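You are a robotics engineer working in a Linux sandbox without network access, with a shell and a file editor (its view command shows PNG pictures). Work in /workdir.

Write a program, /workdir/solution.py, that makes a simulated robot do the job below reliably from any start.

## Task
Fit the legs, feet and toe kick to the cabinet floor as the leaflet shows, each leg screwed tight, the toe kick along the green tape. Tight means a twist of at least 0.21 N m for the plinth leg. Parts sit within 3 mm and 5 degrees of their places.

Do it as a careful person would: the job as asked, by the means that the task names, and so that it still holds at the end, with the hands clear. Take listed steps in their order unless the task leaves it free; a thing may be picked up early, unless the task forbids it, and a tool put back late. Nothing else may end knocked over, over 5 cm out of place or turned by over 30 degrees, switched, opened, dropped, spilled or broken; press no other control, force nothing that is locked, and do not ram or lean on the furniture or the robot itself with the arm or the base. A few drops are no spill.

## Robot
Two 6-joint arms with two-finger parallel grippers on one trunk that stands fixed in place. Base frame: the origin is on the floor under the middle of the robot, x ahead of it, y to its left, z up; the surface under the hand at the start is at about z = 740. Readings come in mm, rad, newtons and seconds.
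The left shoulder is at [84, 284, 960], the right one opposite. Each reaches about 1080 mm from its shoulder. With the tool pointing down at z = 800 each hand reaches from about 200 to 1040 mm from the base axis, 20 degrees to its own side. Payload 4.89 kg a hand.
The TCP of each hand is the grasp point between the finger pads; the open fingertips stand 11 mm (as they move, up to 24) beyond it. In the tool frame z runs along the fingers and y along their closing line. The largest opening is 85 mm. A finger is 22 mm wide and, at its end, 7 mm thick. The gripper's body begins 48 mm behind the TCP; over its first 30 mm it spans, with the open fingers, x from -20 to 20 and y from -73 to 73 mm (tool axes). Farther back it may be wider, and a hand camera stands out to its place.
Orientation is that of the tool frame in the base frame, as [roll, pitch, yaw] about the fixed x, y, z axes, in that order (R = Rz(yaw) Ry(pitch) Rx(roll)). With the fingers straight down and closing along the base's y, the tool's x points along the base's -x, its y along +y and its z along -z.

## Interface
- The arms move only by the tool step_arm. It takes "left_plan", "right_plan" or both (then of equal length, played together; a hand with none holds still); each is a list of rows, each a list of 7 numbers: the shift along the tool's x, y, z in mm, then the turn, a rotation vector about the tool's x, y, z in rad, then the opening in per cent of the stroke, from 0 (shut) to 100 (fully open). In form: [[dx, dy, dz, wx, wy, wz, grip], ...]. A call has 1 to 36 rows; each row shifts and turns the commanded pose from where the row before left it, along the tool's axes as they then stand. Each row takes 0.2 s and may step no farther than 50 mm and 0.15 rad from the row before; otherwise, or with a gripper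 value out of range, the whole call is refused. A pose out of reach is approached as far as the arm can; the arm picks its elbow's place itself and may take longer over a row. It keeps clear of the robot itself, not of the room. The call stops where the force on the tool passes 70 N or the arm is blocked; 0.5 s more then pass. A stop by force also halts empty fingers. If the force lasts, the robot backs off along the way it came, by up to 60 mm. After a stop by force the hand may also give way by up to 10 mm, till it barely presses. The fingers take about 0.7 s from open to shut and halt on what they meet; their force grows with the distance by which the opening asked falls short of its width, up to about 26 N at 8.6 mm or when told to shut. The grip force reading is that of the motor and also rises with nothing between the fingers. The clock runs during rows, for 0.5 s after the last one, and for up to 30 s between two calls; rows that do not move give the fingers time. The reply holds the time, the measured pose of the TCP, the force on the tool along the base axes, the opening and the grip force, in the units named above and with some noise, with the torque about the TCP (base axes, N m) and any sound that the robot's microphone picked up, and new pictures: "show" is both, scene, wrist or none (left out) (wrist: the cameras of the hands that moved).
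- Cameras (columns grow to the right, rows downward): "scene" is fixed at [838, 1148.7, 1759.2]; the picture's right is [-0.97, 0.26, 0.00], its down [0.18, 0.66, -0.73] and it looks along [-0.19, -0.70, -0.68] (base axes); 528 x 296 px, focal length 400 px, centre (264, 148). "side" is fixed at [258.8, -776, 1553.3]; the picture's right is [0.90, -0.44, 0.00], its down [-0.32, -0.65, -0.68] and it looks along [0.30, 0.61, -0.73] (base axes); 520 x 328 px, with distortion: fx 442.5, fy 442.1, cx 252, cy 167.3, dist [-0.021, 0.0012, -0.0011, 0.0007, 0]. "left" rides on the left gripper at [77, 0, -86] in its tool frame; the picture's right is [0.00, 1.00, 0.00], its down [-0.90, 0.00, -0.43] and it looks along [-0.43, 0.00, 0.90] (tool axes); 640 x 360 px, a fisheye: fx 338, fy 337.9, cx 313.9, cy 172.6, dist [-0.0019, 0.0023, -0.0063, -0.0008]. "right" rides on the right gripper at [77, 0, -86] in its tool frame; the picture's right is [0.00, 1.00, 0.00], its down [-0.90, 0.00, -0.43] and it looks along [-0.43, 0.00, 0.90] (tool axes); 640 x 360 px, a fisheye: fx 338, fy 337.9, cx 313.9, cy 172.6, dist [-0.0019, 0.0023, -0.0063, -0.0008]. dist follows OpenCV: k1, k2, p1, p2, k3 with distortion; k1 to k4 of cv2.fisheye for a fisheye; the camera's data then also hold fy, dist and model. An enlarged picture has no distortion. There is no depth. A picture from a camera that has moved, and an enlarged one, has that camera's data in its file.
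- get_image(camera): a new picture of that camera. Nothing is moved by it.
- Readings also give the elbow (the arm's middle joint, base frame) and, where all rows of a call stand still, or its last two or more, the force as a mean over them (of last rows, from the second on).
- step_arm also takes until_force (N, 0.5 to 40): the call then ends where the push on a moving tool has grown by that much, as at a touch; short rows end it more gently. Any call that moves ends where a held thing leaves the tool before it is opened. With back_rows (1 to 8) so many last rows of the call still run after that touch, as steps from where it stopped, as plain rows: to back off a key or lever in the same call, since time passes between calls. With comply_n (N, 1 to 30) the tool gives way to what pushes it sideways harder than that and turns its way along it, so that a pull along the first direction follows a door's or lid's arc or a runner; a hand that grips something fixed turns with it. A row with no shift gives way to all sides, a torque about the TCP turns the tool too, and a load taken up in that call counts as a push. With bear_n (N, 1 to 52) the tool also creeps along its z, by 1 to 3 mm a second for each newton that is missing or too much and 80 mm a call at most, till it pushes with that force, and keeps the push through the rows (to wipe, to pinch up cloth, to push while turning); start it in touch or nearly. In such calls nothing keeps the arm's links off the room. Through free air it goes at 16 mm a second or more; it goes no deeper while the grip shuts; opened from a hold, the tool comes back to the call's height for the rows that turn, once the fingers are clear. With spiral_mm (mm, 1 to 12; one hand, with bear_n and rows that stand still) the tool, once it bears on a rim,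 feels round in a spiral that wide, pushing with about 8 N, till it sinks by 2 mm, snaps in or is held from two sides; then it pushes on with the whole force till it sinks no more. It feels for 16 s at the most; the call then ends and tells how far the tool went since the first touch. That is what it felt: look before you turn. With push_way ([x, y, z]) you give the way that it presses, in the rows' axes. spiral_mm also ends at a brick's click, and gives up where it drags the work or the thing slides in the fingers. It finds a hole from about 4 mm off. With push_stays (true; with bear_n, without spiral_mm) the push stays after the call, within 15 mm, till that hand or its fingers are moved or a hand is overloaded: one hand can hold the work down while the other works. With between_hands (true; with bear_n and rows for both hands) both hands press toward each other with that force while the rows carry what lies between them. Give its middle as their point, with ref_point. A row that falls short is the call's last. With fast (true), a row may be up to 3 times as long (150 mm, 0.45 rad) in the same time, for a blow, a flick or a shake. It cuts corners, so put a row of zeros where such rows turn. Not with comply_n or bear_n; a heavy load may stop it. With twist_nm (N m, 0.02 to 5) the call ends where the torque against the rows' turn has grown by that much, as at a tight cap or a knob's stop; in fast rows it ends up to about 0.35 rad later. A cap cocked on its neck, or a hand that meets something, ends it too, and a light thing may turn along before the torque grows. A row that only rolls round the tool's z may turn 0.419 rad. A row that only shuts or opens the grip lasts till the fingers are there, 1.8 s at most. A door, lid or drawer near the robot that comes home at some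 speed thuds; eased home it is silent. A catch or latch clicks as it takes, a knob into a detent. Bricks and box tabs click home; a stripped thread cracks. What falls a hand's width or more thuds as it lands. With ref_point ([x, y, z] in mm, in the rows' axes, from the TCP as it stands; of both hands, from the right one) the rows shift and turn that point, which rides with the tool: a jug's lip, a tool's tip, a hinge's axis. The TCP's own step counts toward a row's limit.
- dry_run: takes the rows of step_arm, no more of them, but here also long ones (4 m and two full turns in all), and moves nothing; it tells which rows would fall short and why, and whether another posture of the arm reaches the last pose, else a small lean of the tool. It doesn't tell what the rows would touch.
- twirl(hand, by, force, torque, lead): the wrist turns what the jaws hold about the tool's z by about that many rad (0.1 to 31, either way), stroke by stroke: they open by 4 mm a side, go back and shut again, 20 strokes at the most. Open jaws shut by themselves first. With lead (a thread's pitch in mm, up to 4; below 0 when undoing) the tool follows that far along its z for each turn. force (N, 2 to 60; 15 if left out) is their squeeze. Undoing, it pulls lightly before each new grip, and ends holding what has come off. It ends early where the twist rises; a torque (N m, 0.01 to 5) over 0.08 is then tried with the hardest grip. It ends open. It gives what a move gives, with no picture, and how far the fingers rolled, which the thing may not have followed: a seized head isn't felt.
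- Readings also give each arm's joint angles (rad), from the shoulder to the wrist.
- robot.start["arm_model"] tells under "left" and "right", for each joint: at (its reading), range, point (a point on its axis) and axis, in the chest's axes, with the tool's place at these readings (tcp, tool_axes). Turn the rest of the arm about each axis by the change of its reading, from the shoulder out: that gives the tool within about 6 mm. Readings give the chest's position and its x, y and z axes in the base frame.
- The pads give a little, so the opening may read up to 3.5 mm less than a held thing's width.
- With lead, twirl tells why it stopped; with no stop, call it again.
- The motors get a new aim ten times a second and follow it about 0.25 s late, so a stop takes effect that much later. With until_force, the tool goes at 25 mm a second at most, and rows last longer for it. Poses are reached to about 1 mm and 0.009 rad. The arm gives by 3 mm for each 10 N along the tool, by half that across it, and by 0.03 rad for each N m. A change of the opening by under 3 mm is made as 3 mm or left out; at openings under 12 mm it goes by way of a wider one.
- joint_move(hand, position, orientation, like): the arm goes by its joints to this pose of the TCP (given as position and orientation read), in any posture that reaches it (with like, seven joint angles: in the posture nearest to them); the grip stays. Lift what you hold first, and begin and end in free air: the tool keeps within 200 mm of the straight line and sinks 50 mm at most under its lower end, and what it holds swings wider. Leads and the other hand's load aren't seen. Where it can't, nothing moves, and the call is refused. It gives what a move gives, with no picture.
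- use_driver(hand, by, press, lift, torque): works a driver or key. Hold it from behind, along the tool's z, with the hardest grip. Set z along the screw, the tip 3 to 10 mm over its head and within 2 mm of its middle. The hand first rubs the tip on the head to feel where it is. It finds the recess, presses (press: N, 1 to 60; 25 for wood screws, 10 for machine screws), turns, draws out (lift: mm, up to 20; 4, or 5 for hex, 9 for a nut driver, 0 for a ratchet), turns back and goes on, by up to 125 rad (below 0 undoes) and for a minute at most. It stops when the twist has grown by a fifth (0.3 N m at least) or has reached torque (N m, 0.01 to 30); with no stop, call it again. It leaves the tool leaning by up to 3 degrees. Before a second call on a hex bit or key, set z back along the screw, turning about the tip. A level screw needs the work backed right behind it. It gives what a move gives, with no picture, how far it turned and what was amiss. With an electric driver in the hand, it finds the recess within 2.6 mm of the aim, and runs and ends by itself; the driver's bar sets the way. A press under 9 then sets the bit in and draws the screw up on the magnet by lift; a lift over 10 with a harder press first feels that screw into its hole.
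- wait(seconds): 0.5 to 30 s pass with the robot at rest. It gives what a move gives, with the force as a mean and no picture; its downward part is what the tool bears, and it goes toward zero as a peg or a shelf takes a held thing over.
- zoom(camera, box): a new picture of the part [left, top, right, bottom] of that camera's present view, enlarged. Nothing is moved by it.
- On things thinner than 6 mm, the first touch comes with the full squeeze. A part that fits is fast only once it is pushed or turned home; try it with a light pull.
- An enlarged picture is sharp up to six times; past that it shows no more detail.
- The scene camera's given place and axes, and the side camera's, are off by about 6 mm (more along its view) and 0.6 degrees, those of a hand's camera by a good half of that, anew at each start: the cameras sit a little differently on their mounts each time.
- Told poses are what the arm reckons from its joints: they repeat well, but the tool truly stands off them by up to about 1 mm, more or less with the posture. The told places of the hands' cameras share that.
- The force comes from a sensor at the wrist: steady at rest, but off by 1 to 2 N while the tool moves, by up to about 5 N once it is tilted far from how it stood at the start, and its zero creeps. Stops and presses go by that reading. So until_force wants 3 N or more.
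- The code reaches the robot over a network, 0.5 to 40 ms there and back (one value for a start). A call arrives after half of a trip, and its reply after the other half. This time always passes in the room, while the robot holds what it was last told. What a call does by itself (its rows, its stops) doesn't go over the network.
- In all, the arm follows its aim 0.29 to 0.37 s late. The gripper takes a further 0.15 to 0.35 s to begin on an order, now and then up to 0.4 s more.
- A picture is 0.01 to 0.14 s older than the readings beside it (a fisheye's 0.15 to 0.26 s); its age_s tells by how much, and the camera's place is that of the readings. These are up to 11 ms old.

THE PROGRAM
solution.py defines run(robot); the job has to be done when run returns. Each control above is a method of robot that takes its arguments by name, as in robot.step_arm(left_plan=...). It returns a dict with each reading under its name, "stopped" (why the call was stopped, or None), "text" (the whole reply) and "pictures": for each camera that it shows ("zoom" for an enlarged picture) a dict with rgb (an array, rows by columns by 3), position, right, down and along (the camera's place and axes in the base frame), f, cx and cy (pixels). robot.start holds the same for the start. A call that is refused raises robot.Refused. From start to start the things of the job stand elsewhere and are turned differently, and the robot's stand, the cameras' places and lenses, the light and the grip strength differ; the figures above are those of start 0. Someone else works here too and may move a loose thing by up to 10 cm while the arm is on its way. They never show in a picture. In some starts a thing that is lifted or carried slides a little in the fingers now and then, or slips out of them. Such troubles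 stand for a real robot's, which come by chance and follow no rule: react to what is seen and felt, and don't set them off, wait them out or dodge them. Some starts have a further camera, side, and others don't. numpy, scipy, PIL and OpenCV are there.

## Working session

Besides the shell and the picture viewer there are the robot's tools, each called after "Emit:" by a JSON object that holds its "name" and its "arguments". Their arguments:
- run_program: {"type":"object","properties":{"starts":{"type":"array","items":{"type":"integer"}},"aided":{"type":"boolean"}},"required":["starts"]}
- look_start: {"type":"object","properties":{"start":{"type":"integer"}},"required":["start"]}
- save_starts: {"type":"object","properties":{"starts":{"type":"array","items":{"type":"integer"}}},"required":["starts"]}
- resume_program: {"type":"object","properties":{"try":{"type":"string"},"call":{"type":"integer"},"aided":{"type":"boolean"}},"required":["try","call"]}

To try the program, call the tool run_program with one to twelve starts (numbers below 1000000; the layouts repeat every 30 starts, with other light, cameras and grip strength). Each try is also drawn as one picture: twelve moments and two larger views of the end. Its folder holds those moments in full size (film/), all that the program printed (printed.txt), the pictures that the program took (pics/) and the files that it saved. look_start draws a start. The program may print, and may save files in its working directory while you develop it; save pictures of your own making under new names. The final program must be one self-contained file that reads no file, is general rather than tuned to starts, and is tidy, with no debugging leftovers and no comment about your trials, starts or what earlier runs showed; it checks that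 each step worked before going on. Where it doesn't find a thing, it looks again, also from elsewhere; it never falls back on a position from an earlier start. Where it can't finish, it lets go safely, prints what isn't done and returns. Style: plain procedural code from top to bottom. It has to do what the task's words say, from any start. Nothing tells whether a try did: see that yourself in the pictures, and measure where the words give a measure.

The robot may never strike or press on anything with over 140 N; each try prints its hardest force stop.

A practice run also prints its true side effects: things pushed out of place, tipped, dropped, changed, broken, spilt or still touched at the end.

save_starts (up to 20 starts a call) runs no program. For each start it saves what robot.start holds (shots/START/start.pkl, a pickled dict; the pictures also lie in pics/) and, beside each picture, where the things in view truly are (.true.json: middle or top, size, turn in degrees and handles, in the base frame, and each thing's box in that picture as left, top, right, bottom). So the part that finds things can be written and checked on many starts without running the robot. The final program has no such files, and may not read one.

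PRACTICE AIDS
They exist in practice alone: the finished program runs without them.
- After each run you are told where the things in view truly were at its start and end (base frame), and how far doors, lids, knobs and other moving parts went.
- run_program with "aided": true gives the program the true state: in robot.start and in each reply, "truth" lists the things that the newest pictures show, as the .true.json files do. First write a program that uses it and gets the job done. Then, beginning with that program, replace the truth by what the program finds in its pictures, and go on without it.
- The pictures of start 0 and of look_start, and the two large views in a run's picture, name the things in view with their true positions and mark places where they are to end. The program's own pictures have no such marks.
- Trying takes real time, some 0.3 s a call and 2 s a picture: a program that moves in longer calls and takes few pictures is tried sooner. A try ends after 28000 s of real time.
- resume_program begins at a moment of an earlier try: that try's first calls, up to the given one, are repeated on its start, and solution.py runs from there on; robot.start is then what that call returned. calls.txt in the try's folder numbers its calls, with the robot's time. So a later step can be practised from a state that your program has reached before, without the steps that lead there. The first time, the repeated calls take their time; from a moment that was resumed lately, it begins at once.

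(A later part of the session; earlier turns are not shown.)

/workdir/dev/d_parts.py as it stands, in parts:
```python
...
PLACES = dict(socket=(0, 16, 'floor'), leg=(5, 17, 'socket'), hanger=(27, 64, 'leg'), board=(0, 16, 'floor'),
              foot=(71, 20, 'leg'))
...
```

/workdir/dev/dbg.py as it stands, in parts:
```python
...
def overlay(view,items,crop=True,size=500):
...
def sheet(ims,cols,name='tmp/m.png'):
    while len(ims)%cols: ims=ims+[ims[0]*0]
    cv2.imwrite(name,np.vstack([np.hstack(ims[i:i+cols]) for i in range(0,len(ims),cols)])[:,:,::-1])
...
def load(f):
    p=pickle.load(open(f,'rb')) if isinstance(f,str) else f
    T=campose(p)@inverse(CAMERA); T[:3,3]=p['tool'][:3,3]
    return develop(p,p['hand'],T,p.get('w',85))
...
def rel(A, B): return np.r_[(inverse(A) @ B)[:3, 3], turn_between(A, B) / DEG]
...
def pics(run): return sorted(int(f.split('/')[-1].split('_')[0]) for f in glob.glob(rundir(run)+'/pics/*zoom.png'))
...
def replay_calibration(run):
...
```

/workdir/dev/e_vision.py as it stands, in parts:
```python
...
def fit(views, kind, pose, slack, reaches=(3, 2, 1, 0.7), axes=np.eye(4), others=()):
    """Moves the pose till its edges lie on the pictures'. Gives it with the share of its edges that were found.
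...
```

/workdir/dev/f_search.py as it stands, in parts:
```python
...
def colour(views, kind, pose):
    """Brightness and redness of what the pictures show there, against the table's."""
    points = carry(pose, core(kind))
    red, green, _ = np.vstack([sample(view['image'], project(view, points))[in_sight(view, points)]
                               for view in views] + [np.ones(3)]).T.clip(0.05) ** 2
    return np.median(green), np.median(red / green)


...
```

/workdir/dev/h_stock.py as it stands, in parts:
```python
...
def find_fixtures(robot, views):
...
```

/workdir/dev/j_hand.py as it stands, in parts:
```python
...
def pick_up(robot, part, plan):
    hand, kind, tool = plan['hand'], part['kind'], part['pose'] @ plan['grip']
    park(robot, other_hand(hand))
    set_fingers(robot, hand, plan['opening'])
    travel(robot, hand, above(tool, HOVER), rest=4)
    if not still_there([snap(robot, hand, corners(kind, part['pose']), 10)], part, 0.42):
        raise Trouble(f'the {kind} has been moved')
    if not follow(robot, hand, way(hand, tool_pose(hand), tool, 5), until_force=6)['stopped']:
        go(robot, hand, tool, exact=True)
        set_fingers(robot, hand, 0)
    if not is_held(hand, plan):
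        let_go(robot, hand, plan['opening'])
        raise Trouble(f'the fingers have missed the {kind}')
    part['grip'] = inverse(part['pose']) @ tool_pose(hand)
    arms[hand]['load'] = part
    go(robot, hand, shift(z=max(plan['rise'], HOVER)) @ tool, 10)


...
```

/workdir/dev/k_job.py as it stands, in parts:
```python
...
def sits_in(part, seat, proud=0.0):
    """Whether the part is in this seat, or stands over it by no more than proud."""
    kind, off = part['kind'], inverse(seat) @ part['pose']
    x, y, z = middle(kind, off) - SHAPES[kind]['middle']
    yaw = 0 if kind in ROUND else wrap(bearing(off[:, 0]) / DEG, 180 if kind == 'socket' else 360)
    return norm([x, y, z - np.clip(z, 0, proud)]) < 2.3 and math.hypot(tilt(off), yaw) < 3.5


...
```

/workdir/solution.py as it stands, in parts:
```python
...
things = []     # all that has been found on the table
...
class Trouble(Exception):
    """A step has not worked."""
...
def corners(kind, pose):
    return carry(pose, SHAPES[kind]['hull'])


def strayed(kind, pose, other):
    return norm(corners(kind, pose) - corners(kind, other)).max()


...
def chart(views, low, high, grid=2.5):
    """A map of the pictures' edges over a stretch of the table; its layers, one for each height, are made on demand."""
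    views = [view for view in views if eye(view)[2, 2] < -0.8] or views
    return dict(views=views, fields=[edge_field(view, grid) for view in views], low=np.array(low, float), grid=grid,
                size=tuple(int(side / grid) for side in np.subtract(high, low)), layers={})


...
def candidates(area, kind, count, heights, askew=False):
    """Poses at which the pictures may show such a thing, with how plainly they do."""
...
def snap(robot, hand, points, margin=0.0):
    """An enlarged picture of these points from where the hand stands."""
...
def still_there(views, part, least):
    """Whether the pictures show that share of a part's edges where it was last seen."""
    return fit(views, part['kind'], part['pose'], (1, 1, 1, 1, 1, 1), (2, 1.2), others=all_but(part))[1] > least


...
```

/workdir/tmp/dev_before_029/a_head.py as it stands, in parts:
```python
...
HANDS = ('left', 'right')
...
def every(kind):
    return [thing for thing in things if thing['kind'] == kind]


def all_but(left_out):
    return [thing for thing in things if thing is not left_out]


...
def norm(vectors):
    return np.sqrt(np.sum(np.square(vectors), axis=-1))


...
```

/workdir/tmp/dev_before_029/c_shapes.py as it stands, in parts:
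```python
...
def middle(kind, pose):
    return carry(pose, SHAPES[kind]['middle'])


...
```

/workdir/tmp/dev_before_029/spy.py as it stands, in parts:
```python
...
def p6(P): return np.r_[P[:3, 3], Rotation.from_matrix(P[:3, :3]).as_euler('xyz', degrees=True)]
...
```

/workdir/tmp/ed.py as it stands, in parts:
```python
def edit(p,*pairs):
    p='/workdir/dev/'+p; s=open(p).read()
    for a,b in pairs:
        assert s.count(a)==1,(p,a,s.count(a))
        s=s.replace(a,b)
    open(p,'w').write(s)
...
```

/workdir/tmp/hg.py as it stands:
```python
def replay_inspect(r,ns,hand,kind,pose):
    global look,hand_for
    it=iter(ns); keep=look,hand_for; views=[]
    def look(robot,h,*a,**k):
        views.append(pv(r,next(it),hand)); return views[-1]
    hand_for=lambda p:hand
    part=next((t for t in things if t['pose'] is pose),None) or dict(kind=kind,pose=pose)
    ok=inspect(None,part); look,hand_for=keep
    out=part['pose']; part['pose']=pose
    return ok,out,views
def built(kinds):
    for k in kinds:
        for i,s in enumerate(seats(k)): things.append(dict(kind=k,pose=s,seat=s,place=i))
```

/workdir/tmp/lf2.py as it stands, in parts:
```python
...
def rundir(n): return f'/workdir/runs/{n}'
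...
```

Emit:
{"name": "run_program", "arguments": {"starts": [1022,1023,1024,1025,1026,1027,1028,1029]}}

```text
start 1022: the program ran to its end; ended at 1813 s after 575 calls; force stops 0; side effects: none; picture: runs/033_start1022/film.png
truly, at the start (base frame, mm): leg socket middle [899.0, 115.0, 753.0], turned 74.0 degrees; glide foot middle [577.0, -135.0, 757.0], turned 83.0 degrees; leg socket middle [556.0, 451.0, 753.0], turned -37.0 degrees; glide foot middle [981.0, -351.0, 757.0], turned -128.0 degrees; leg socket middle [754.0, 481.0, 753.0], turned 11.0 degrees; glide foot middle [616.0, -224.0, 757.0], turned 144.0 degrees; leg socket middle [545.0, 233.0, 753.0], turned 160.0 degrees; glide foot middle [904.0, -121.0, 757.0], turned 68.0 degrees; toe kick hanger middle [534.0, -379.0, 748.0], turned -157.0 degrees; toe kick hanger middle [736.0, -551.0, 748.0], turned -13.0 degrees; toe kick board middle [790.0, -461.0, 794.0], turned 180.0 degrees; plinth leg middle [921.0, 441.0, 756.0], turned 148.0 degrees; plinth leg middle [789.0, 349.0, 756.0], turned 167.0 degrees; plinth leg middle [986.0, 295.0, 756.0], turned 58.0 degrees; plinth leg middle [906.0, -21.0, 756.0], turned -81.0 degrees
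truly, at the end (base frame, mm): leg socket middle [678.0, 95.0, 771.0], turned 91.0 degrees; glide foot middle [802.0, 95.0, 846.0], turned -71.0 degrees; leg socket middle [678.0, -155.0, 771.0], turned 90.0 degrees; glide foot middle [679.0, -155.0, 846.0], turned -28.0 degrees; leg socket middle [802.0, 95.0, 771.0], turned 90.0 degrees; glide foot middle [678.0, 95.0, 846.0], turned 124.0 degrees; leg socket middle [802.0, -155.0, 771.0], turned 90.0 degrees; glide foot middle [904.0, -121.0, 757.0], turned 68.0 degrees; toe kick hanger middle [813.0, -155.0, 793.0], turned -89.0 degrees; toe kick hanger middle [813.0, 95.0, 793.0], turned -90.0 degrees; toe kick board middle [846.0, -30.0, 808.0], turned -90.0 degrees; plinth leg middle [678.0, -155.0, 806.0], turned 148.0 degrees; plinth leg middle [802.0, 95.0, 806.0], turned 109.0 degrees; plinth leg middle [678.0, 95.0, 806.0], turned 124.0 degrees; plinth leg middle [802.0, -155.0, 806.0], turned 86.0 degrees
Setback: the foot has been moved.
Setback: the foot has been moved.
Setback: the foot has been moved.
Setback: the foot has been moved.
Setback: the foot has been moved.
Setback: the foot has been moved.
Setback: the foot has been moved.
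Setback: the foot has been moved.
Setback: the foot has been moved.
Setback: the foot has been moved.
Setback: the foot has been moved.
Setback: the foot has been moved.
Not fitted: 1 x foot

start 1023: the program ran to its end; ended at 2018 s after 622 calls; force stops 0; side effects: none; picture: runs/033_start1023/film.png
truly, at the start (base frame, mm): leg socket middle [861.0, 176.0, 753.0], turned -5.0 degrees; glide foot middle [541.0, -86.0, 757.0], turned -140.0 degrees; leg socket middle [499.0, 367.0, 753.0], turned 87.0 degrees; glide foot middle [934.0, -281.0, 757.0], turned 88.0 degrees; leg socket middle [717.0, 310.0, 753.0], turned -85.0 degrees; glide foot middle [836.0, -23.0, 757.0], turned -20.0 degrees; leg socket middle [606.0, 506.0, 753.0], turned 33.0 degrees; glide foot middle [849.0, -150.0, 757.0], turned 149.0 degrees; toe kick hanger middle [667.0, -326.0, 748.0], turned 121.0 degrees; toe kick hanger middle [531.0, -220.0, 748.0], turned 71.0 degrees; toe kick board middle [740.0, -411.0, 794.0], turned 180.0 degrees; plinth leg middle [1053.0, 303.0, 756.0], turned -115.0 degrees; plinth leg middle [606.0, 325.0, 756.0], turned 0.0 degrees; plinth leg middle [606.0, 236.0, 756.0], turned 13.0 degrees; plinth leg middle [850.0, 87.0, 756.0], turned -26.0 degrees
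truly, at the end (base frame, mm): leg socket middle [752.0, -105.0, 771.0], turned 90.0 degrees; glide foot middle [752.0, -105.0, 846.0], turned -100.0 degrees; leg socket middle [628.0, 145.0, 771.0], turned -90.0 degrees; glide foot middle [628.0, -105.0, 846.0], turned -42.0 degrees; leg socket middle [752.0, 145.0, 771.0], turned 90.0 degrees; glide foot middle [752.0, 145.0, 846.0], turned -101.0 degrees; leg socket middle [628.0, -105.0, 771.0], turned 90.0 degrees; glide foot middle [628.0, 145.0, 846.0], turned 39.0 degrees; toe kick hanger middle [762.0, 145.0, 793.0], turned -89.0 degrees; toe kick hanger middle [763.0, -105.0, 793.0], turned -89.0 degrees; toe kick board middle [796.0, 20.0, 808.0], turned -90.0 degrees; plinth leg middle [628.0, 145.0, 806.0], turned 96.0 degrees; plinth leg middle [752.0, 145.0, 806.0], turned 143.0 degrees; plinth leg middle [628.0, -105.0, 806.0], turned 84.0 degrees; plinth leg middle [752.0, -105.0, 806.0], turned 89.0 degrees
Setback: the fingers have missed the socket.
Setback: stopped in row 6 (left hand): the held thing left the tool; the commanded pose is now the measured one.
Setback: a socket was not where it had been.
All parts are fitted, and the legs are tight.

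start 1024: the program ran to its end; ended at 1764 s after 526 calls; force stops 0; side effects: none; picture: runs/033_start1024/film.png
truly, at the start (base frame, mm): leg socket middle [544.0, 298.0, 753.0], turned -155.0 degrees; glide foot middle [660.0, -245.0, 763.0], turned -90.0 degrees; leg socket middle [568.0, 518.0, 753.0], turned 29.0 degrees; glide foot middle [828.0, -299.0, 757.0], turned -9.0 degrees; leg socket middle [900.0, 349.0, 753.0], turned -104.0 degrees; glide foot middle [556.0, -331.0, 757.0], turned 12.0 degrees; leg socket middle [382.0, 387.0, 753.0], turned -149.0 degrees; glide foot middle [776.0, -170.0, 757.0], turned -70.0 degrees; toe kick hanger middle [553.0, -238.0, 748.0], turned 126.0 degrees; toe kick hanger middle [441.0, -306.0, 748.0], turned -167.0 degrees; toe kick board middle [715.0, -473.0, 790.0], turned -165.0 degrees; plinth leg middle [357.0, 186.0, 756.0], turned 84.0 degrees; plinth leg middle [443.0, 229.0, 783.0], turned 90.0 degrees; plinth leg middle [747.0, -27.0, 756.0], turned -96.0 degrees; plinth leg middle [688.0, 493.0, 756.0], turned 110.0 degrees
truly, at the end (base frame, mm): leg socket middle [528.0, 144.0, 771.0], turned 89.0 degrees; glide foot middle [528.0, 145.0, 846.0], turned 90.0 degrees; leg socket middle [652.0, -106.0, 771.0], turned 90.0 degrees; glide foot middle [652.0, -105.0, 846.0], turned -170.0 degrees; leg socket middle [652.0, 145.0, 771.0], turned -91.0 degrees; glide foot middle [528.0, -105.0, 846.0], turned -148.0 degrees; leg socket middle [528.0, -105.0, 771.0], turned -89.0 degrees; glide foot middle [652.0, 145.0, 846.0], turned -170.0 degrees; toe kick hanger middle [664.0, -105.0, 793.0], turned -90.0 degrees; toe kick hanger middle [664.0, 145.0, 793.0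], turned -90.0 degrees; toe kick board middle [697.0, 20.0, 808.0], turned -90.0 degrees; plinth leg middle [528.0, 145.0, 806.0], turned 96.0 degrees; plinth leg middle [652.0, -105.0, 806.0], turned -126.0 degrees; plinth leg middle [528.0, -105.0, 806.0], turned 75.0 degrees; plinth leg middle [652.0, 145.0, 806.0], turned 84.0 degrees
Setback: the socket has been moved.
Setback: a socket was not where it had been.
All parts are fitted, and the legs are tight.

start 1025: the program ran to its end; ended at 2202 s after 709 calls; force stops 0; side effects: none; picture: runs/033_start1025/film.png
truly, at the start (base frame, mm): leg socket middle [494.0, 296.0, 753.0], turned 97.0 degrees; glide foot middle [826.0, -78.0, 757.0], turned 112.0 degrees; leg socket middle [696.0, 445.0, 753.0], turned 155.0 degrees; glide foot middle [834.0, -265.0, 757.0], turned 93.0 degrees; leg socket middle [861.0, 402.0, 753.0], turned 180.0 degrees; glide foot middle [1024.0, -347.0, 757.0], turned 130.0 degrees; leg socket middle [730.0, 166.0, 753.0], turned 75.0 degrees; glide foot middle [629.0, -406.0, 757.0], turned 131.0 degrees; toe kick hanger middle [545.0, -295.0, 748.0], turned 57.0 degrees; toe kick hanger middle [1013.0, -444.0, 748.0], turned 68.0 degrees; toe kick board middle [657.0, -567.0, 790.0], turned -19.0 degrees; plinth leg middle [632.0, 169.0, 756.0], turned 97.0 degrees; plinth leg middle [666.0, 273.0, 756.0], turned 120.0 degrees; plinth leg middle [465.0, 151.0, 756.0], turned -127.0 degrees; plinth leg middle [947.0, 182.0, 756.0], turned -166.0 degrees; cabinet leg leaflet middle [1022.0, -77.0, 873.0], turned -93.0 degrees
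truly, at the end (base frame, mm): leg socket middle [628.0, 45.0, 771.0], turned -90.0 degrees; glide foot middle [628.0, 45.0, 846.0], turned 48.0 degrees; leg socket middle [752.0, 45.0, 771.0], turned -90.0 degrees; glide foot middle [627.0, -205.0, 846.0], turned -18.0 degrees; leg socket middle [752.0, -205.0, 771.0], turned -91.0 degrees; glide foot middle [752.0, -206.0, 846.0], turned 40.0 degrees; leg socket middle [628.0, -205.0, 771.0], turned -90.0 degrees; glide foot middle [752.0, 45.0, 846.0], turned 31.0 degrees; toe kick hanger middle [763.0, 45.0, 793.0], turned -90.0 degrees; toe kick hanger middle [764.0, -205.0, 793.0], turned -90.0 degrees; toe kick board middle [796.0, -80.0, 808.0], turned -90.0 degrees; plinth leg middle [628.0, 45.0, 806.0], turned -40.0 degrees; plinth leg middle [752.0, 45.0, 806.0], turned 95.0 degrees; plinth leg middle [752.0, -205.0, 806.0], turned 90.0 degrees; plinth leg middle [628.0, -205.0, 806.0], turned 150.0 degrees
Setback: stopped in row 8 (left hand): the held thing left the tool; the commanded pose is now the measured one.
Setback: a socket was not where it had been.
Setback: the leg has been moved.
Setback: a leg was not where it had been.
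Setback: stopped in row 28 (right hand): the held thing left the tool; the commanded pose is now the measured one.
Setback: a hanger was not where it had been.
Setback: a hanger was not where it had been.
All parts are fitted, and the legs are tight.

start 1026: the program ran to its end; ended at 1872 s after 590 calls; force stops 0; side effects: none; picture: runs/033_start1026/film.png
truly, at the start (base frame, mm): leg socket middle [401.0, 236.0, 753.0], turned -141.0 degrees; glide foot middle [451.0, -110.0, 757.0], turned 76.0 degrees; leg socket middle [521.0, 434.0, 753.0], turned 102.0 degrees; glide foot middle [827.0, -216.0, 757.0], turned -114.0 degrees; leg socket middle [571.0, 242.0, 753.0], turned 118.0 degrees; glide foot middle [467.0, -224.0, 757.0], turned 2.0 degrees; leg socket middle [599.0, 400.0, 753.0], turned -103.0 degrees; glide foot middle [482.0, -330.0, 757.0], turned -1.0 degrees; toe kick hanger middle [564.0, -313.0, 748.0], turned 57.0 degrees; toe kick hanger middle [566.0, -556.0, 748.0], turned 137.0 degrees; toe kick board middle [640.0, -461.0, 794.0], turned 180.0 degrees; plinth leg middle [704.0, 178.0, 756.0], turned -165.0 degrees; plinth leg middle [742.0, 113.0, 756.0], turned 79.0 degrees; plinth leg middle [696.0, 395.0, 756.0], turned -169.0 degrees; plinth leg middle [667.0, 505.0, 756.0], turned 60.0 degrees; cabinet leg leaflet middle [917.0, 98.0, 873.0], turned -99.0 degrees
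truly, at the end (base frame, mm): leg socket middle [652.0, -156.0, 771.0], turned 90.0 degrees; glide foot middle [652.0, -155.0, 846.0], turned 76.0 degrees; leg socket middle [528.0, 95.0, 771.0], turned 89.0 degrees; glide foot middle [529.0, 95.0, 846.0], turned 92.0 degrees; leg socket middle [652.0, 94.0, 771.0], turned -90.0 degrees; glide foot middle [652.0, 95.0, 846.0], turned -48.0 degrees; leg socket middle [528.0, -155.0, 771.0], turned 89.0 degrees; glide foot middle [528.0, -155.0, 846.0], turned -41.0 degrees; toe kick hanger middle [663.0, 94.0, 793.0], turned -89.0 degrees; toe kick hanger middle [663.0, -156.0, 793.0], turned -90.0 degrees; toe kick board middle [696.0, -31.0, 808.0], turned -90.0 degrees; plinth leg middle [528.0, -155.0, 806.0], turned 109.0 degrees; plinth leg middle [528.0, 95.0, 806.0], turned 130.0 degrees; plinth leg middle [652.0, 95.0, 806.0], turned 129.0 degrees; plinth leg middle [652.0, -155.0, 806.0], turned 84.0 degrees
Setback: the socket has been moved.
Setback: a socket was not where it had been.
Setback: a board has left its place.
All parts are fitted, and the legs are tight.

start 1027: the program ran to its end; ended at 1876 s after 580 calls; force stops 0; side effects: none; picture: runs/033_start1027/film.png
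truly, at the start (base frame, mm): leg socket middle [410.0, 128.0, 753.0], turned -164.0 degrees; glide foot middle [461.0, -329.0, 757.0], turned -140.0 degrees; leg socket middle [534.0, 325.0, 753.0], turned -52.0 degrees; glide foot middle [584.0, -617.0, 757.0], turned 40.0 degrees; leg socket middle [779.0, 28.0, 753.0], turned 110.0 degrees; glide foot middle [569.0, -355.0, 757.0], turned -62.0 degrees; leg socket middle [464.0, 222.0, 753.0], turned 2.0 degrees; glide foot middle [809.0, -457.0, 757.0], turned 64.0 degrees; toe kick hanger middle [754.0, -189.0, 748.0], turned -110.0 degrees; toe kick hanger middle [522.0, -436.0, 748.0], turned 88.0 degrees; toe kick board middle [640.0, -511.0, 794.0], turned 180.0 degrees; plinth leg middle [902.0, 199.0, 756.0], turned 108.0 degrees; plinth leg middle [634.0, 150.0, 756.0], turned -23.0 degrees; plinth leg middle [774.0, 414.0, 756.0], turned -146.0 degrees; plinth leg middle [653.0, 410.0, 756.0], turned -59.0 degrees
truly, at the end (base frame, mm): leg socket middle [652.0, -205.0, 771.0], turned -90.0 degrees; glide foot middle [528.0, 45.0, 846.0], turned 120.0 degrees; leg socket middle [529.0, 45.0, 771.0], turned -90.0 degrees; glide foot middle [652.0, -205.0, 846.0], turned 49.0 degrees; leg socket middle [528.0, -205.0, 771.0], turned -90.0 degrees; glide foot middle [528.0, -205.0, 846.0], turned 168.0 degrees; leg socket middle [652.0, 45.0, 771.0], turned 90.0 degrees; glide foot middle [653.0, 45.0, 846.0], turned -63.0 degrees; toe kick hanger middle [663.0, -205.0, 793.0], turned -90.0 degrees; toe kick hanger middle [663.0, 44.0, 793.0], turned -89.0 degrees; toe kick board middle [697.0, -80.0, 808.0], turned -90.0 degrees; plinth leg middle [528.0, 45.0, 806.0], turned 113.0 degrees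; plinth leg middle [528.0, -205.0, 806.0], turned 76.0 degrees; plinth leg middle [652.0, -205.0, 806.0], turned 87.0 degrees; plinth leg middle [652.0, 45.0, 806.0], turned 95.0 degrees
Setback: stopped in row 6 (left hand): the held thing left the tool; the commanded pose is now the measured one.
Setback: stopped in row 6 (left hand): the held thing left the tool; the commanded pose is now the measured one.
Setback: a leg was not where it had been.
All parts are fitted, and the legs are tight.

start 1028: the program ran to its end; ended at 1920 s after 607 calls; force stops 0; side effects: none; picture: runs/033_start1028/film.png
truly, at the start (base frame, mm): leg socket middle [824.0, 438.0, 753.0], turned -24.0 degrees; glide foot middle [581.0, -311.0, 757.0], turned -93.0 degrees; leg socket middle [327.0, 116.0, 753.0], turned 59.0 degrees; glide foot middle [791.0, -155.0, 757.0], turned 79.0 degrees; leg socket middle [773.0, 196.0, 753.0], turned 131.0 degrees; glide foot middle [745.0, -44.0, 757.0], turned -95.0 degrees; leg socket middle [592.0, 446.0, 753.0], turned -49.0 degrees; glide foot middle [533.0, -520.0, 757.0], turned -41.0 degrees; toe kick hanger middle [531.0, -224.0, 748.0], turned 24.0 degrees; toe kick hanger middle [868.0, -329.0, 748.0], turned -85.0 degrees; toe kick board middle [640.0, -411.0, 794.0], turned 180.0 degrees; plinth leg middle [331.0, 217.0, 756.0], turned 49.0 degrees; plinth leg middle [935.0, 273.0, 756.0], turned 124.0 degrees; plinth leg middle [483.0, 385.0, 756.0], turned 88.0 degrees; plinth leg middle [697.0, 467.0, 756.0], turned 121.0 degrees
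truly, at the end (base frame, mm): leg socket middle [528.0, -105.0, 771.0], turned 90.0 degrees; glide foot middle [528.0, 145.0, 846.0], turned 107.0 degrees; leg socket middle [528.0, 145.0, 771.0], turned 90.0 degrees; glide foot middle [652.0, 145.0, 846.0], turned -21.0 degrees; leg socket middle [652.0, 145.0, 771.0], turned 90.0 degrees; glide foot middle [652.0, -105.0, 846.0], turned -166.0 degrees; leg socket middle [652.0, -105.0, 771.0], turned -90.0 degrees; glide foot middle [528.0, -105.0, 846.0], turned -111.0 degrees; toe kick hanger middle [663.0, -105.0, 793.0], turned -91.0 degrees; toe kick hanger middle [663.0, 145.0, 793.0], turned -91.0 degrees; toe kick board middle [696.0, 19.0, 808.0], turned -90.0 degrees; plinth leg middle [652.0, 145.0, 806.0], turned 88.0 degrees; plinth leg middle [528.0, 145.0, 806.0], turned 66.0 degrees; plinth leg middle [652.0, -105.0, 806.0], turned 87.0 degrees; plinth leg middle [528.0, -105.0, 806.0], turned 82.0 degrees
Setback: stopped in row 6 (left hand): the held thing left the tool; the commanded pose is now the measured one.
Setback: a leg was not where it had been.
Setback: stopped in row 7 (right hand): the held thing left the tool; the commanded pose is now the measured one.
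Setback: a hanger was not where it had been.
All parts are fitted, and the legs are tight.

start 1029: the program ran to its end; ended at 1769 s after 538 calls; force stops 0; side effects: none; picture: runs/033_start1029/film.png
truly, at the start (base frame, mm): leg socket middle [645.0, 304.0, 753.0], turned -111.0 degrees; glide foot middle [362.0, -253.0, 757.0], turned 162.0 degrees; leg socket middle [382.0, 200.0, 753.0], turned 80.0 degrees; glide foot middle [738.0, -328.0, 757.0], turned -177.0 degrees; leg socket middle [494.0, 155.0, 753.0], turned -4.0 degrees; glide foot middle [838.0, -395.0, 757.0], turned -151.0 degrees; leg socket middle [787.0, 0.0, 753.0], turned -120.0 degrees; glide foot middle [741.0, -540.0, 757.0], turned 146.0 degrees; toe kick hanger middle [444.0, -395.0, 748.0], turned 67.0 degrees; toe kick hanger middle [533.0, -458.0, 748.0], turned 80.0 degrees; toe kick board middle [573.0, -651.0, 790.0], turned 178.0 degrees; plinth leg middle [387.0, -18.0, 756.0], turned 172.0 degrees; plinth leg middle [729.0, 88.0, 756.0], turned -172.0 degrees; plinth leg middle [778.0, -95.0, 756.0], turned 30.0 degrees; plinth leg middle [654.0, 72.0, 783.0], turned 28.0 degrees
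truly, at the end (base frame, mm): leg socket middle [652.0, -5.0, 771.0], turned 90.0 degrees; glide foot middle [652.0, -255.0, 846.0], turned -117.0 degrees; leg socket middle [528.0, -255.0, 771.0], turned -90.0 degrees; glide foot middle [528.0, -5.0, 846.0], turned 90.0 degrees; leg socket middle [652.0, -255.0, 771.0], turned 90.0 degrees; glide foot middle [528.0, -255.0, 846.0], turned -131.0 degrees; leg socket middle [528.0, -5.0, 771.0], turned -89.0 degrees; glide foot middle [652.0, -5.0, 846.0], turned -114.0 degrees; toe kick hanger middle [662.0, -5.0, 793.0], turned -90.0 degrees; toe kick hanger middle [663.0, -255.0, 793.0], turned -90.0 degrees; toe kick board middle [696.0, -130.0, 808.0], turned -90.0 degrees; plinth leg middle [528.0, -255.0, 806.0], turned 88.0 degrees; plinth leg middle [528.0, -5.0, 806.0], turned 81.0 degrees; plinth leg middle [652.0, -255.0, 806.0], turned 84.0 degrees; plinth leg middle [652.0, -5.0, 806.0], turned 158.0 degrees
All parts are fitted, and the legs are tight.
```

```bash
cd /workdir && export OMP_NUM_THREADS=1; cat >> tmp/hg.py <<'E'
def thumb(r,n,s=200):
    im=cv2.resize(cv2.imread(rundir(r)+f'/pics/{n:03d}_zoom.png')[:,:,::-1],(s,s),interpolation=cv2.INTER_AREA).copy()
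    cv2.putText(im,str(n),(3,16),0,0.55,(255,0,0),2); return im
E
cat tmp/hg.py - <<'E' | ./t.sh
a,b='033_start1022','033_start1026'
sheet([thumb(a,n,220) for n in pics(a)[-36:-29]]+[thumb(b,n,220) for n in pics(b)[-35:]],7)
E
```

```text
(no output)
```

View /workdir/tmp/m.png

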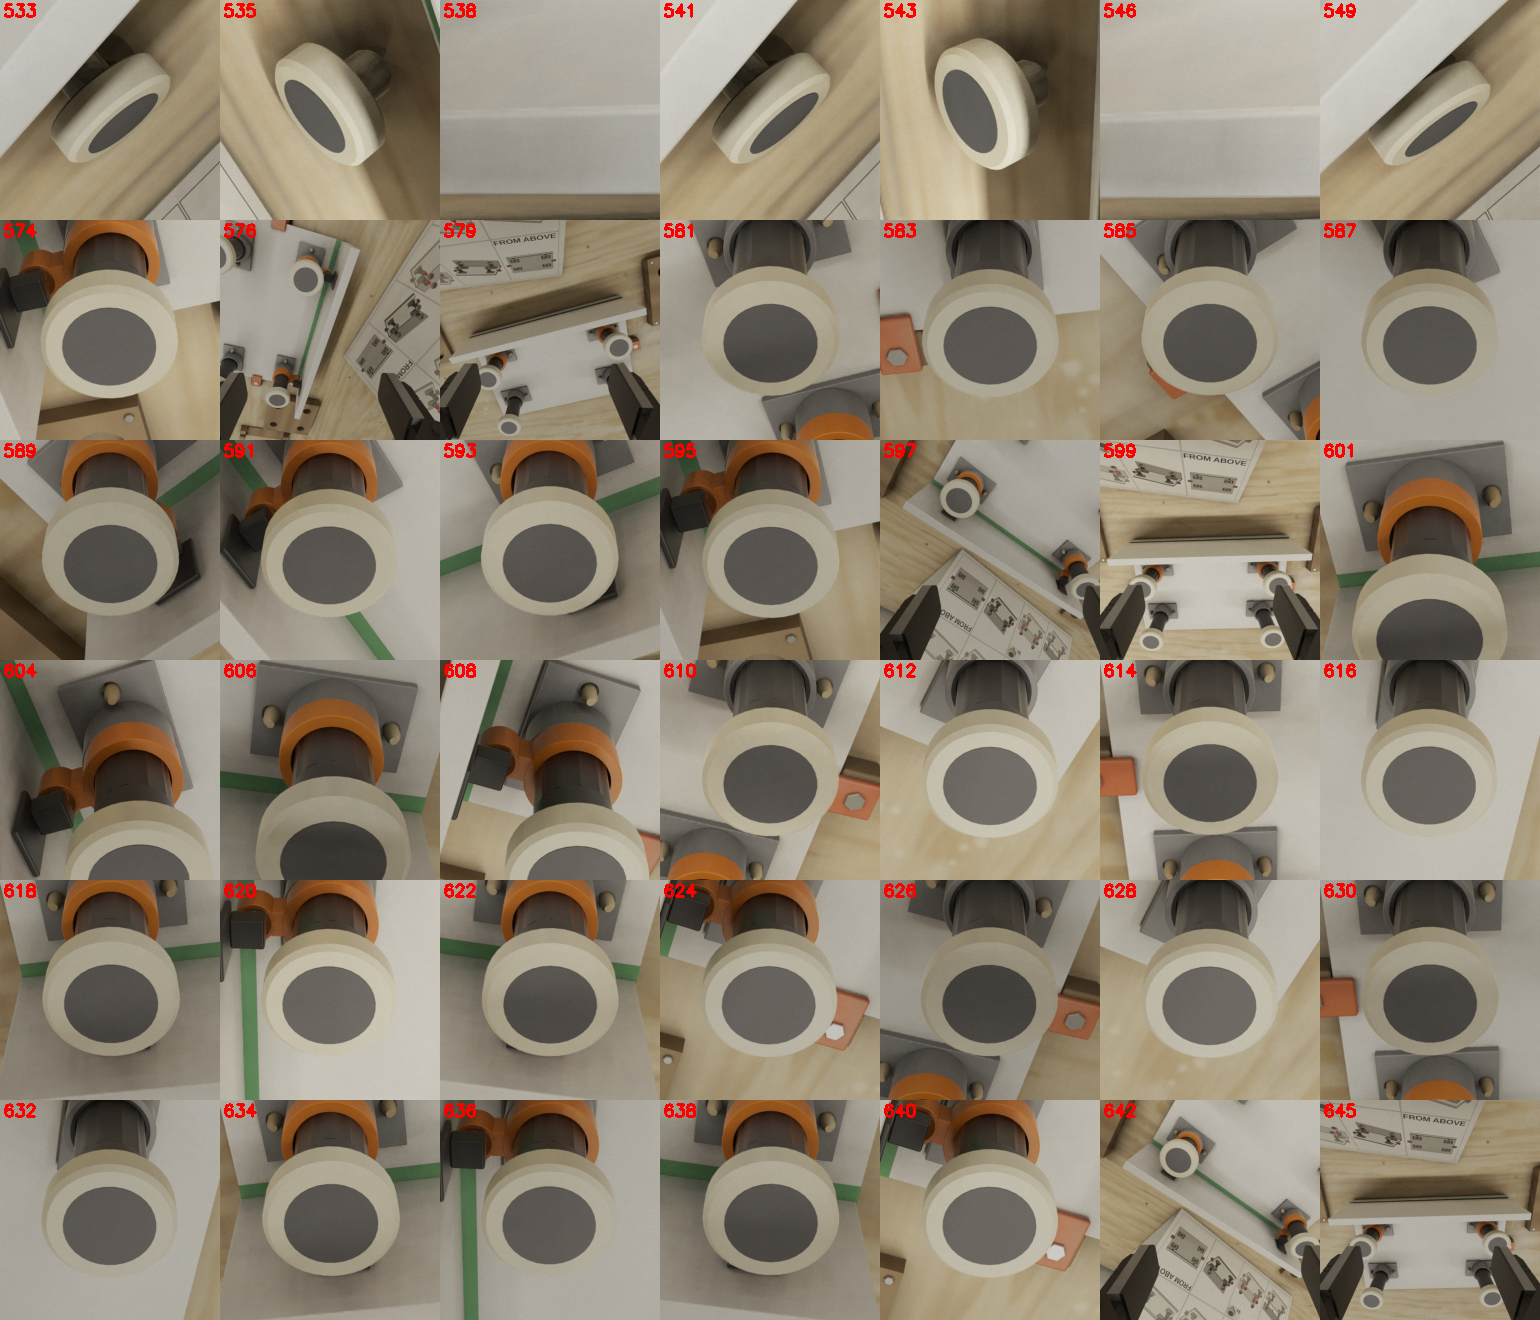

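```bash
cd /workdir && export OMP_NUM_THREADS=1; cat tmp/hg.py - <<'E' | ./t.sh
r='033_start1026'
V,_=replay_calibration(r); find_fixtures(None,V); N=pics(r)
built(PLACES)
b=every('board')[0]; ims=[]
_bf=best_fit
def best_fit(*a,**k):
    o=_bf(*a,**k); print('   ',rel(b['seat'],o[0]),round(o[1],2)); return o
for ns,hand in (([576,579],'right'),([597,599],'right'),([597,599],'left'),([642,645],'right'),([642,645],'left'),([576,579],'left')):
    ok,pose,views=replay_inspect(r,ns,hand,'board',b['pose']); print(ns,hand,ok,rel(b['seat'],pose),sits_in(dict(b,pose=pose),b['seat']),colour(views,'board',pose))
    if len(ims)<2: ims+=[overlay(v,[('board',pose)],size=700) for v in views]
sheet(ims,2)
E
```

```text
    [ 1.13 -0.73 -2.21  0.01 -0.57 -0.19] 0.8
    [ 1.27 -0.65 -2.25  0.03 -0.65 -0.18] 0.71
[576, 579] right True [ 0.71 -0.68 -2.36 -0.01 -0.   -0.18] False (np.float64(0.9022661394634071), np.float64(0.9976708777439803))
    [ 0.02 -0.51 -0.2  -0.22 -0.24 -0.2 ] 0.84
    [ 0.02 -0.49 -0.19 -0.22 -0.24 -0.19] 0.81
[597, 599] right True [-0.2  -0.3  -0.23 -0.01 -0.   -0.19] True (np.float64(0.8518508398779545), np.float64(1.0122209503647372))
    [ 2.06 -2.07  5.54 -0.06 -0.92 -0.65] 0.76
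    [ 2.04 -1.92  5.61 -0.06 -0.92 -0.66] 0.71
[597, 599] left True [ 1.24 -1.86  5.46 -0.01 -0.   -0.66] False (np.float64(0.8506197737293384), np.float64(1.0130897607320999))
    [-0.16 -0.84 -0.35 -0.21 -0.27 -0.2 ] 0.83
    [-0.16 -0.83 -0.34 -0.2  -0.28 -0.2 ] 0.8
[642, 645] right True [-0.4  -0.66 -0.38 -0.01 -0.   -0.19] True (np.float64(0.8495954992536667), np.float64(1.0124250308468812))
    [ 1.85 -2.74  5.43 -0.04 -0.96 -0.65] 0.74
    [ 1.81 -2.65  5.49 -0.05 -0.94 -0.66] 0.71
[642, 645] left True [ 0.99 -2.61  5.34 -0.01 -0.   -0.66] False (np.float64(0.8493688332124272), np.float64(1.0124671058989199))
    [ 0.23 -1.92 -0.52 -0.38 -0.26 -0.39] 0.79
    [ 0.22 -1.87 -0.43 -0.36 -0.23 -0.4 ] 0.73
[576, 579] left True [ 0.02 -1.56 -0.47 -0.01 -0.   -0.4 ] True (np.float64(0.892845990188107), np.float64(0.9982661903175066))
```

View /workdir/tmp/m.png

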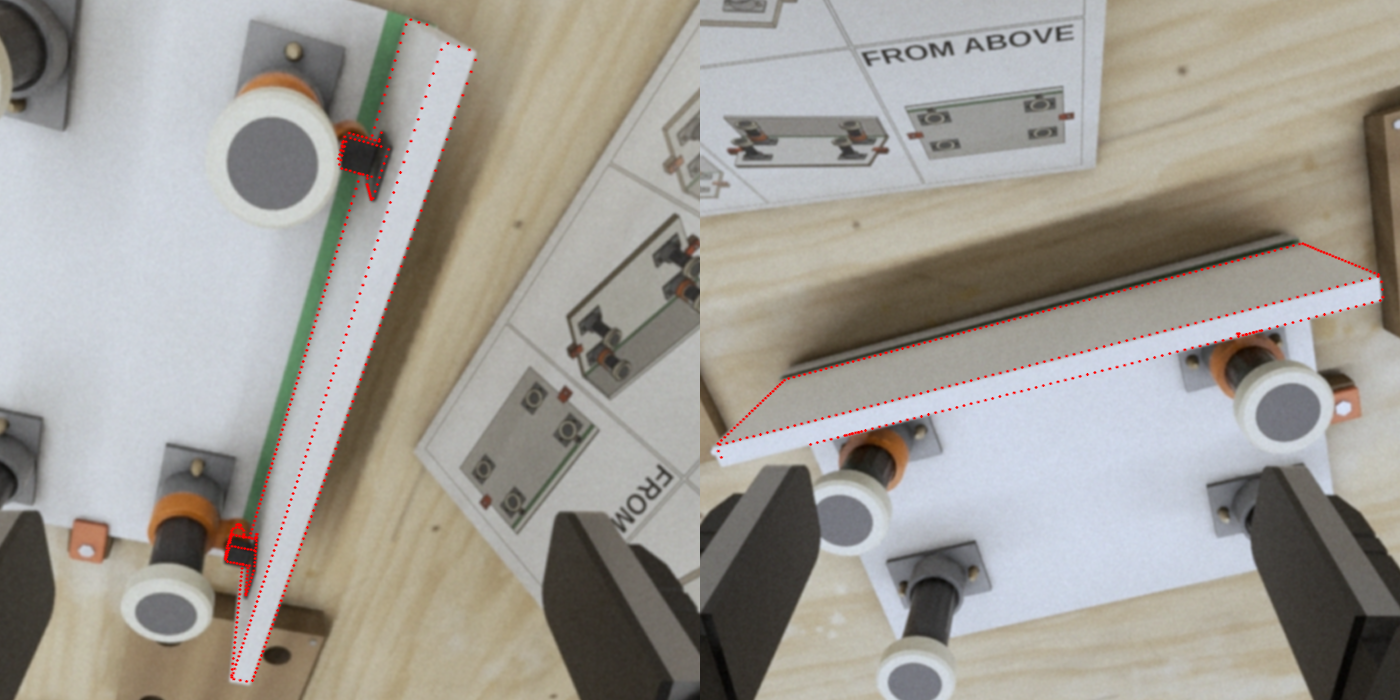

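```bash
cd /workdir && export OMP_NUM_THREADS=1; cat tmp/hg.py - > tmp/bm.py <<'E'
for r in sys.argv[1:]:
    V,N=replay_calibration(r)
    built(PLACES); b=every('board')[0]; M=middle('board',b['seat']); W=[]
    for n in N[-70:]:
        p=json.load(open(rundir(r)+f'/pics/{n:03d}_zoom.json')); d=norm(np.array(p['position'])-M)
        if p['f']<1000 and (abs(d-378)<5 or abs(d-448)<5): W.append(n)
    for ns in zip(W[::2],W[1::2]):
        res=[]
        for hand in HANDS:
            ok,pose,views=replay_inspect(r,ns,hand,'board',b['pose'])
            res.append((round(fit(views,'board',pose,(1,)*6,(1,0.7,),others=all_but(b))[1],2),hand[0],rel(b['seat'],pose)[:3].round(1).tolist()))
        print(r[-4:],ns,*sorted(res)[::-1],flush=True)
E
cat t.sh; (timeout 560 ./t.sh 032_start10{15,16,17,18,19,20,21} 033_start1022 < tmp/bm.py > tmp/o1.txt 2>&1 & sleep 3; timeout 555 ./t.sh 033_start10{23,24,25,26,27,28,29} < tmp/bm.py > tmp/o2.txt 2>&1; wait); cat tmp/o1.txt tmp/o2.txt
```

```text
#!/bin/bash
# runs the python on stdin after the library
cd /workdir; f=$(mktemp tmp/t_XXXX.py); cat dev/[a-z]_*.py dev/dbg.py - > $f; python3 $f "$@"; rm $f
1015 (490, 501) (0.55, 'l', [-1.4, 1.0, -0.8]) (0.54, 'r', [-0.4, -2.8, -1.5])
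1015 (503, 614) (0.88, 'l', [-1.1, 0.8, -1.0]) (0.7, 'r', [-4.0, 0.2, 6.0])
1016 (471, 473) (0.87, 'r', [0.7, 0.2, 0.1]) (0.79, 'l', [0.9, 7.1, 0.8])
1016 (485, 487) (0.87, 'l', [0.6, 0.0, -0.2]) (0.7, 'r', [0.8, -3.9, 5.2])
1016 (542, 544) (0.88, 'l', [-0.7, 0.4, -0.3]) (0.72, 'r', [-0.3, -3.7, 4.7])
1016 (656, 659) (0.9, 'l', [-0.3, 0.4, 0.0]) (0.64, 'r', [7.6, 1.5, -4.3])
1017 (457, 459) (0.85, 'r', [-0.2, 0.5, -0.1]) (0.56, 'l', [8.6, 1.7, -6.9])
1017 (572, 574) (0.83, 'r', [-0.5, 0.6, -1.0]) (0.08, 'l', [0.0, 0.0, 0.0])
1018 (448, 450) (0.82, 'l', [-0.6, 0.7, -0.3]) (0.7, 'r', [1.7, 2.7, 7.7])
1018 (559, 561) (0.82, 'l', [-0.7, 0.4, 0.1]) (0.66, 'r', [0.8, -4.2, 6.9])
1019 (462, 464) (0.86, 'r', [-0.5, 1.6, -0.3]) (0.71, 'l', [1.0, -1.1, 8.0])
1019 (576, 578) (0.84, 'r', [-0.6, 1.2, -0.5]) (0.79, 'l', [0.5, -3.0, 6.1])
1020 (474, 476) (0.86, 'l', [-0.2, -0.3, -0.6]) (0.68, 'r', [-0.9, -6.1, -9.1])
1020 (583, 585) (0.87, 'l', [-0.4, -0.1, -0.1]) (0.59, 'r', [3.6, 1.8, 2.4])
1021 (491, 493) (0.79, 'r', [-1.0, 0.9, 0.4]) (0.77, 'l', [1.3, 4.2, -3.8])
1021 (599, 602) (0.86, 'r', [-1.0, 0.9, 0.3]) (0.63, 'l', [4.3, 2.6, 3.0])
1022 (442, 444) (0.77, 'r', [-0.5, -0.1, -0.1]) (0.74, 'l', [-5.7, -1.5, 0.9])
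1023 (541, 543) (0.88, 'l', [-0.5, 0.5, -0.4]) (0.84, 'r', [-3.3, -0.9, 3.3])
1023 (656, 658) (0.88, 'l', [-0.4, 0.2, -0.3]) (0.82, 'r', [-3.2, -2.0, 3.5])
1024 (440, 450) (0.77, 'l', [3.8, -0.8, -1.0]) (0.69, 'r', [1.3, 1.3, -1.1])
1024 (452, 558) (0.84, 'r', [0.7, -0.2, 1.0]) (0.72, 'l', [1.2, -7.1, 10.7])
1025 (594, 626) (0.86, 'l', [-6.8, 5.5, 1.0]) (0.85, 'r', [0.1, 0.1, -0.7])
1025 (628, 745) (0.8, 'r', [-0.1, 0.0, -0.2]) (0.73, 'l', [2.5, -0.2, -8.3])
1026 (468, 470) (0.83, 'r', [-0.2, -0.5, -0.1]) (0.73, 'l', [1.3, -2.4, 4.5])
1026 (576, 579) (0.73, 'l', [0.0, -1.6, -0.5]) (0.72, 'r', [0.7, -0.7, -2.4])
1026 (597, 599) (0.81, 'r', [-0.2, -0.3, -0.2]) (0.7, 'l', [1.2, -1.9, 5.5])
1026 (642, 645) (0.8, 'r', [-0.4, -0.7, -0.4]) (0.7, 'l', [1.0, -2.6, 5.3])
1027 (510, 512) (0.85, 'r', [0.2, 0.4, -0.3]) (0.78, 'l', [-0.2, -2.7, 3.5])
1027 (613, 616) (0.78, 'r', [0.2, 0.5, -0.2]) (0.59, 'l', [-4.8, 0.4, -3.4])
1028 (533, 535) (0.83, 'r', [-0.5, -1.0, -0.4]) (0.64, 'l', [1.3, -1.0, 4.0])
1028 (640, 643) (0.85, 'l', [-0.3, -0.7, 0.7]) (0.51, 'r', [-4.6, 0.5, -1.9])
1029 (457, 460) (0.85, 'r', [-0.4, -0.3, -0.4]) (0.68, 'l', [-1.2, 0.8, -1.5])
1029 (569, 573) (0.87, 'r', [-0.3, -0.1, 0.2]) (0.6, 'l', [-5.6, -8.6, -3.5])
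```

```bash
cd /workdir && export OMP_NUM_THREADS=1; PYTHONPATH=tmp python3 - <<'E'
from ed import *
edit('j_hand.py',("""    if not still_there([snap(robot, hand, corners(kind, part['pose']), 10)], part, 0.42):
        raise Trouble(f'the {kind} has been moved')
""","""    only_hidden = 'doubted' in part and strayed(kind, part['pose'], part['doubted']) < 5
    if not only_hidden and not still_there([snap(robot, hand, corners(kind, part['pose']), 10)], part, 0.42):
        part['doubted'] = part['pose']
        raise Trouble(f'the {kind} seems to have been moved')
"""))
edit('k_job.py',("z - np.clip(z, 0, proud)]) < 2.3","z - np.clip(z, -2, proud)]) < 2.3"))
E
./mk.sh final; python3 -m py_compile solution.py; diff tmp/final_v4.py solution.py
cat tmp/hg.py - <<'E' | ./t.sh
r='033_start1022'
V,_=replay_calibration(r); find_fixtures(None,V); N=pics(r)
A=chart(V,(820,-200),(990,-40)); pose=max(candidates(A,'foot',3,(0,)),key=lambda c:c[0])[1]
built(['socket','leg','hanger','board'])
f=dict(kind='foot',pose=pose); things.append(f)
for k in range(-36,-12,3):
    ok,p,views=replay_inspect(r,N[k:k+2],'right','foot',f['pose'])
    print(ok,p6(p),round(strayed('foot',p,f['pose']),1),round(norm(middle('foot',p)-middle('foot',f['pose'])),1)); f['pose']=p
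E
```

```text
1221,1222c1221,1224
<     if not still_there([snap(robot, hand, corners(kind, part['pose']), 10)], part, 0.42):
<         raise Trouble(f'the {kind} has been moved')
---
>     only_hidden = 'doubted' in part and strayed(kind, part['pose'], part['doubted']) < 5
>     if not only_hidden and not still_there([snap(robot, hand, corners(kind, part['pose']), 10)], part, 0.42):
>         part['doubted'] = part['pose']
>         raise Trouble(f'the {kind} seems to have been moved')
1375c1377
<     return norm([x, y, z - np.clip(z, 0, proud)]) < 2.3 and math.hypot(tilt(off), yaw) < 3.5
---
>     return norm([x, y, z - np.clip(z, -2, proud)]) < 2.3 and math.hypot(tilt(off), yaw) < 3.5
True [ 889.91 -121.08  746.35   -0.52   51.61   -0.03] 1.3 1.1
True [ 889.57 -121.19  746.81   -0.5    51.61   -0.09] 0.6 0.6
True [ 889.85 -120.81  746.44   -0.44   51.6    -0.07] 0.6 0.6
True [ 889.51 -121.07  747.08   -0.48   51.46    0.03] 0.8 0.8
True [ 889.74 -121.2   746.56   -0.45   51.64   -0.03] 0.7 0.6
True [ 889.52 -121.21  746.94   -0.45   51.8     0.02] 0.4 0.4
True [ 889.38 -121.17  746.99   -0.39   51.74   -0.01] 0.2 0.2
True [ 889.52 -121.13  746.79   -0.41   51.66    0.04] 0.2 0.2
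```

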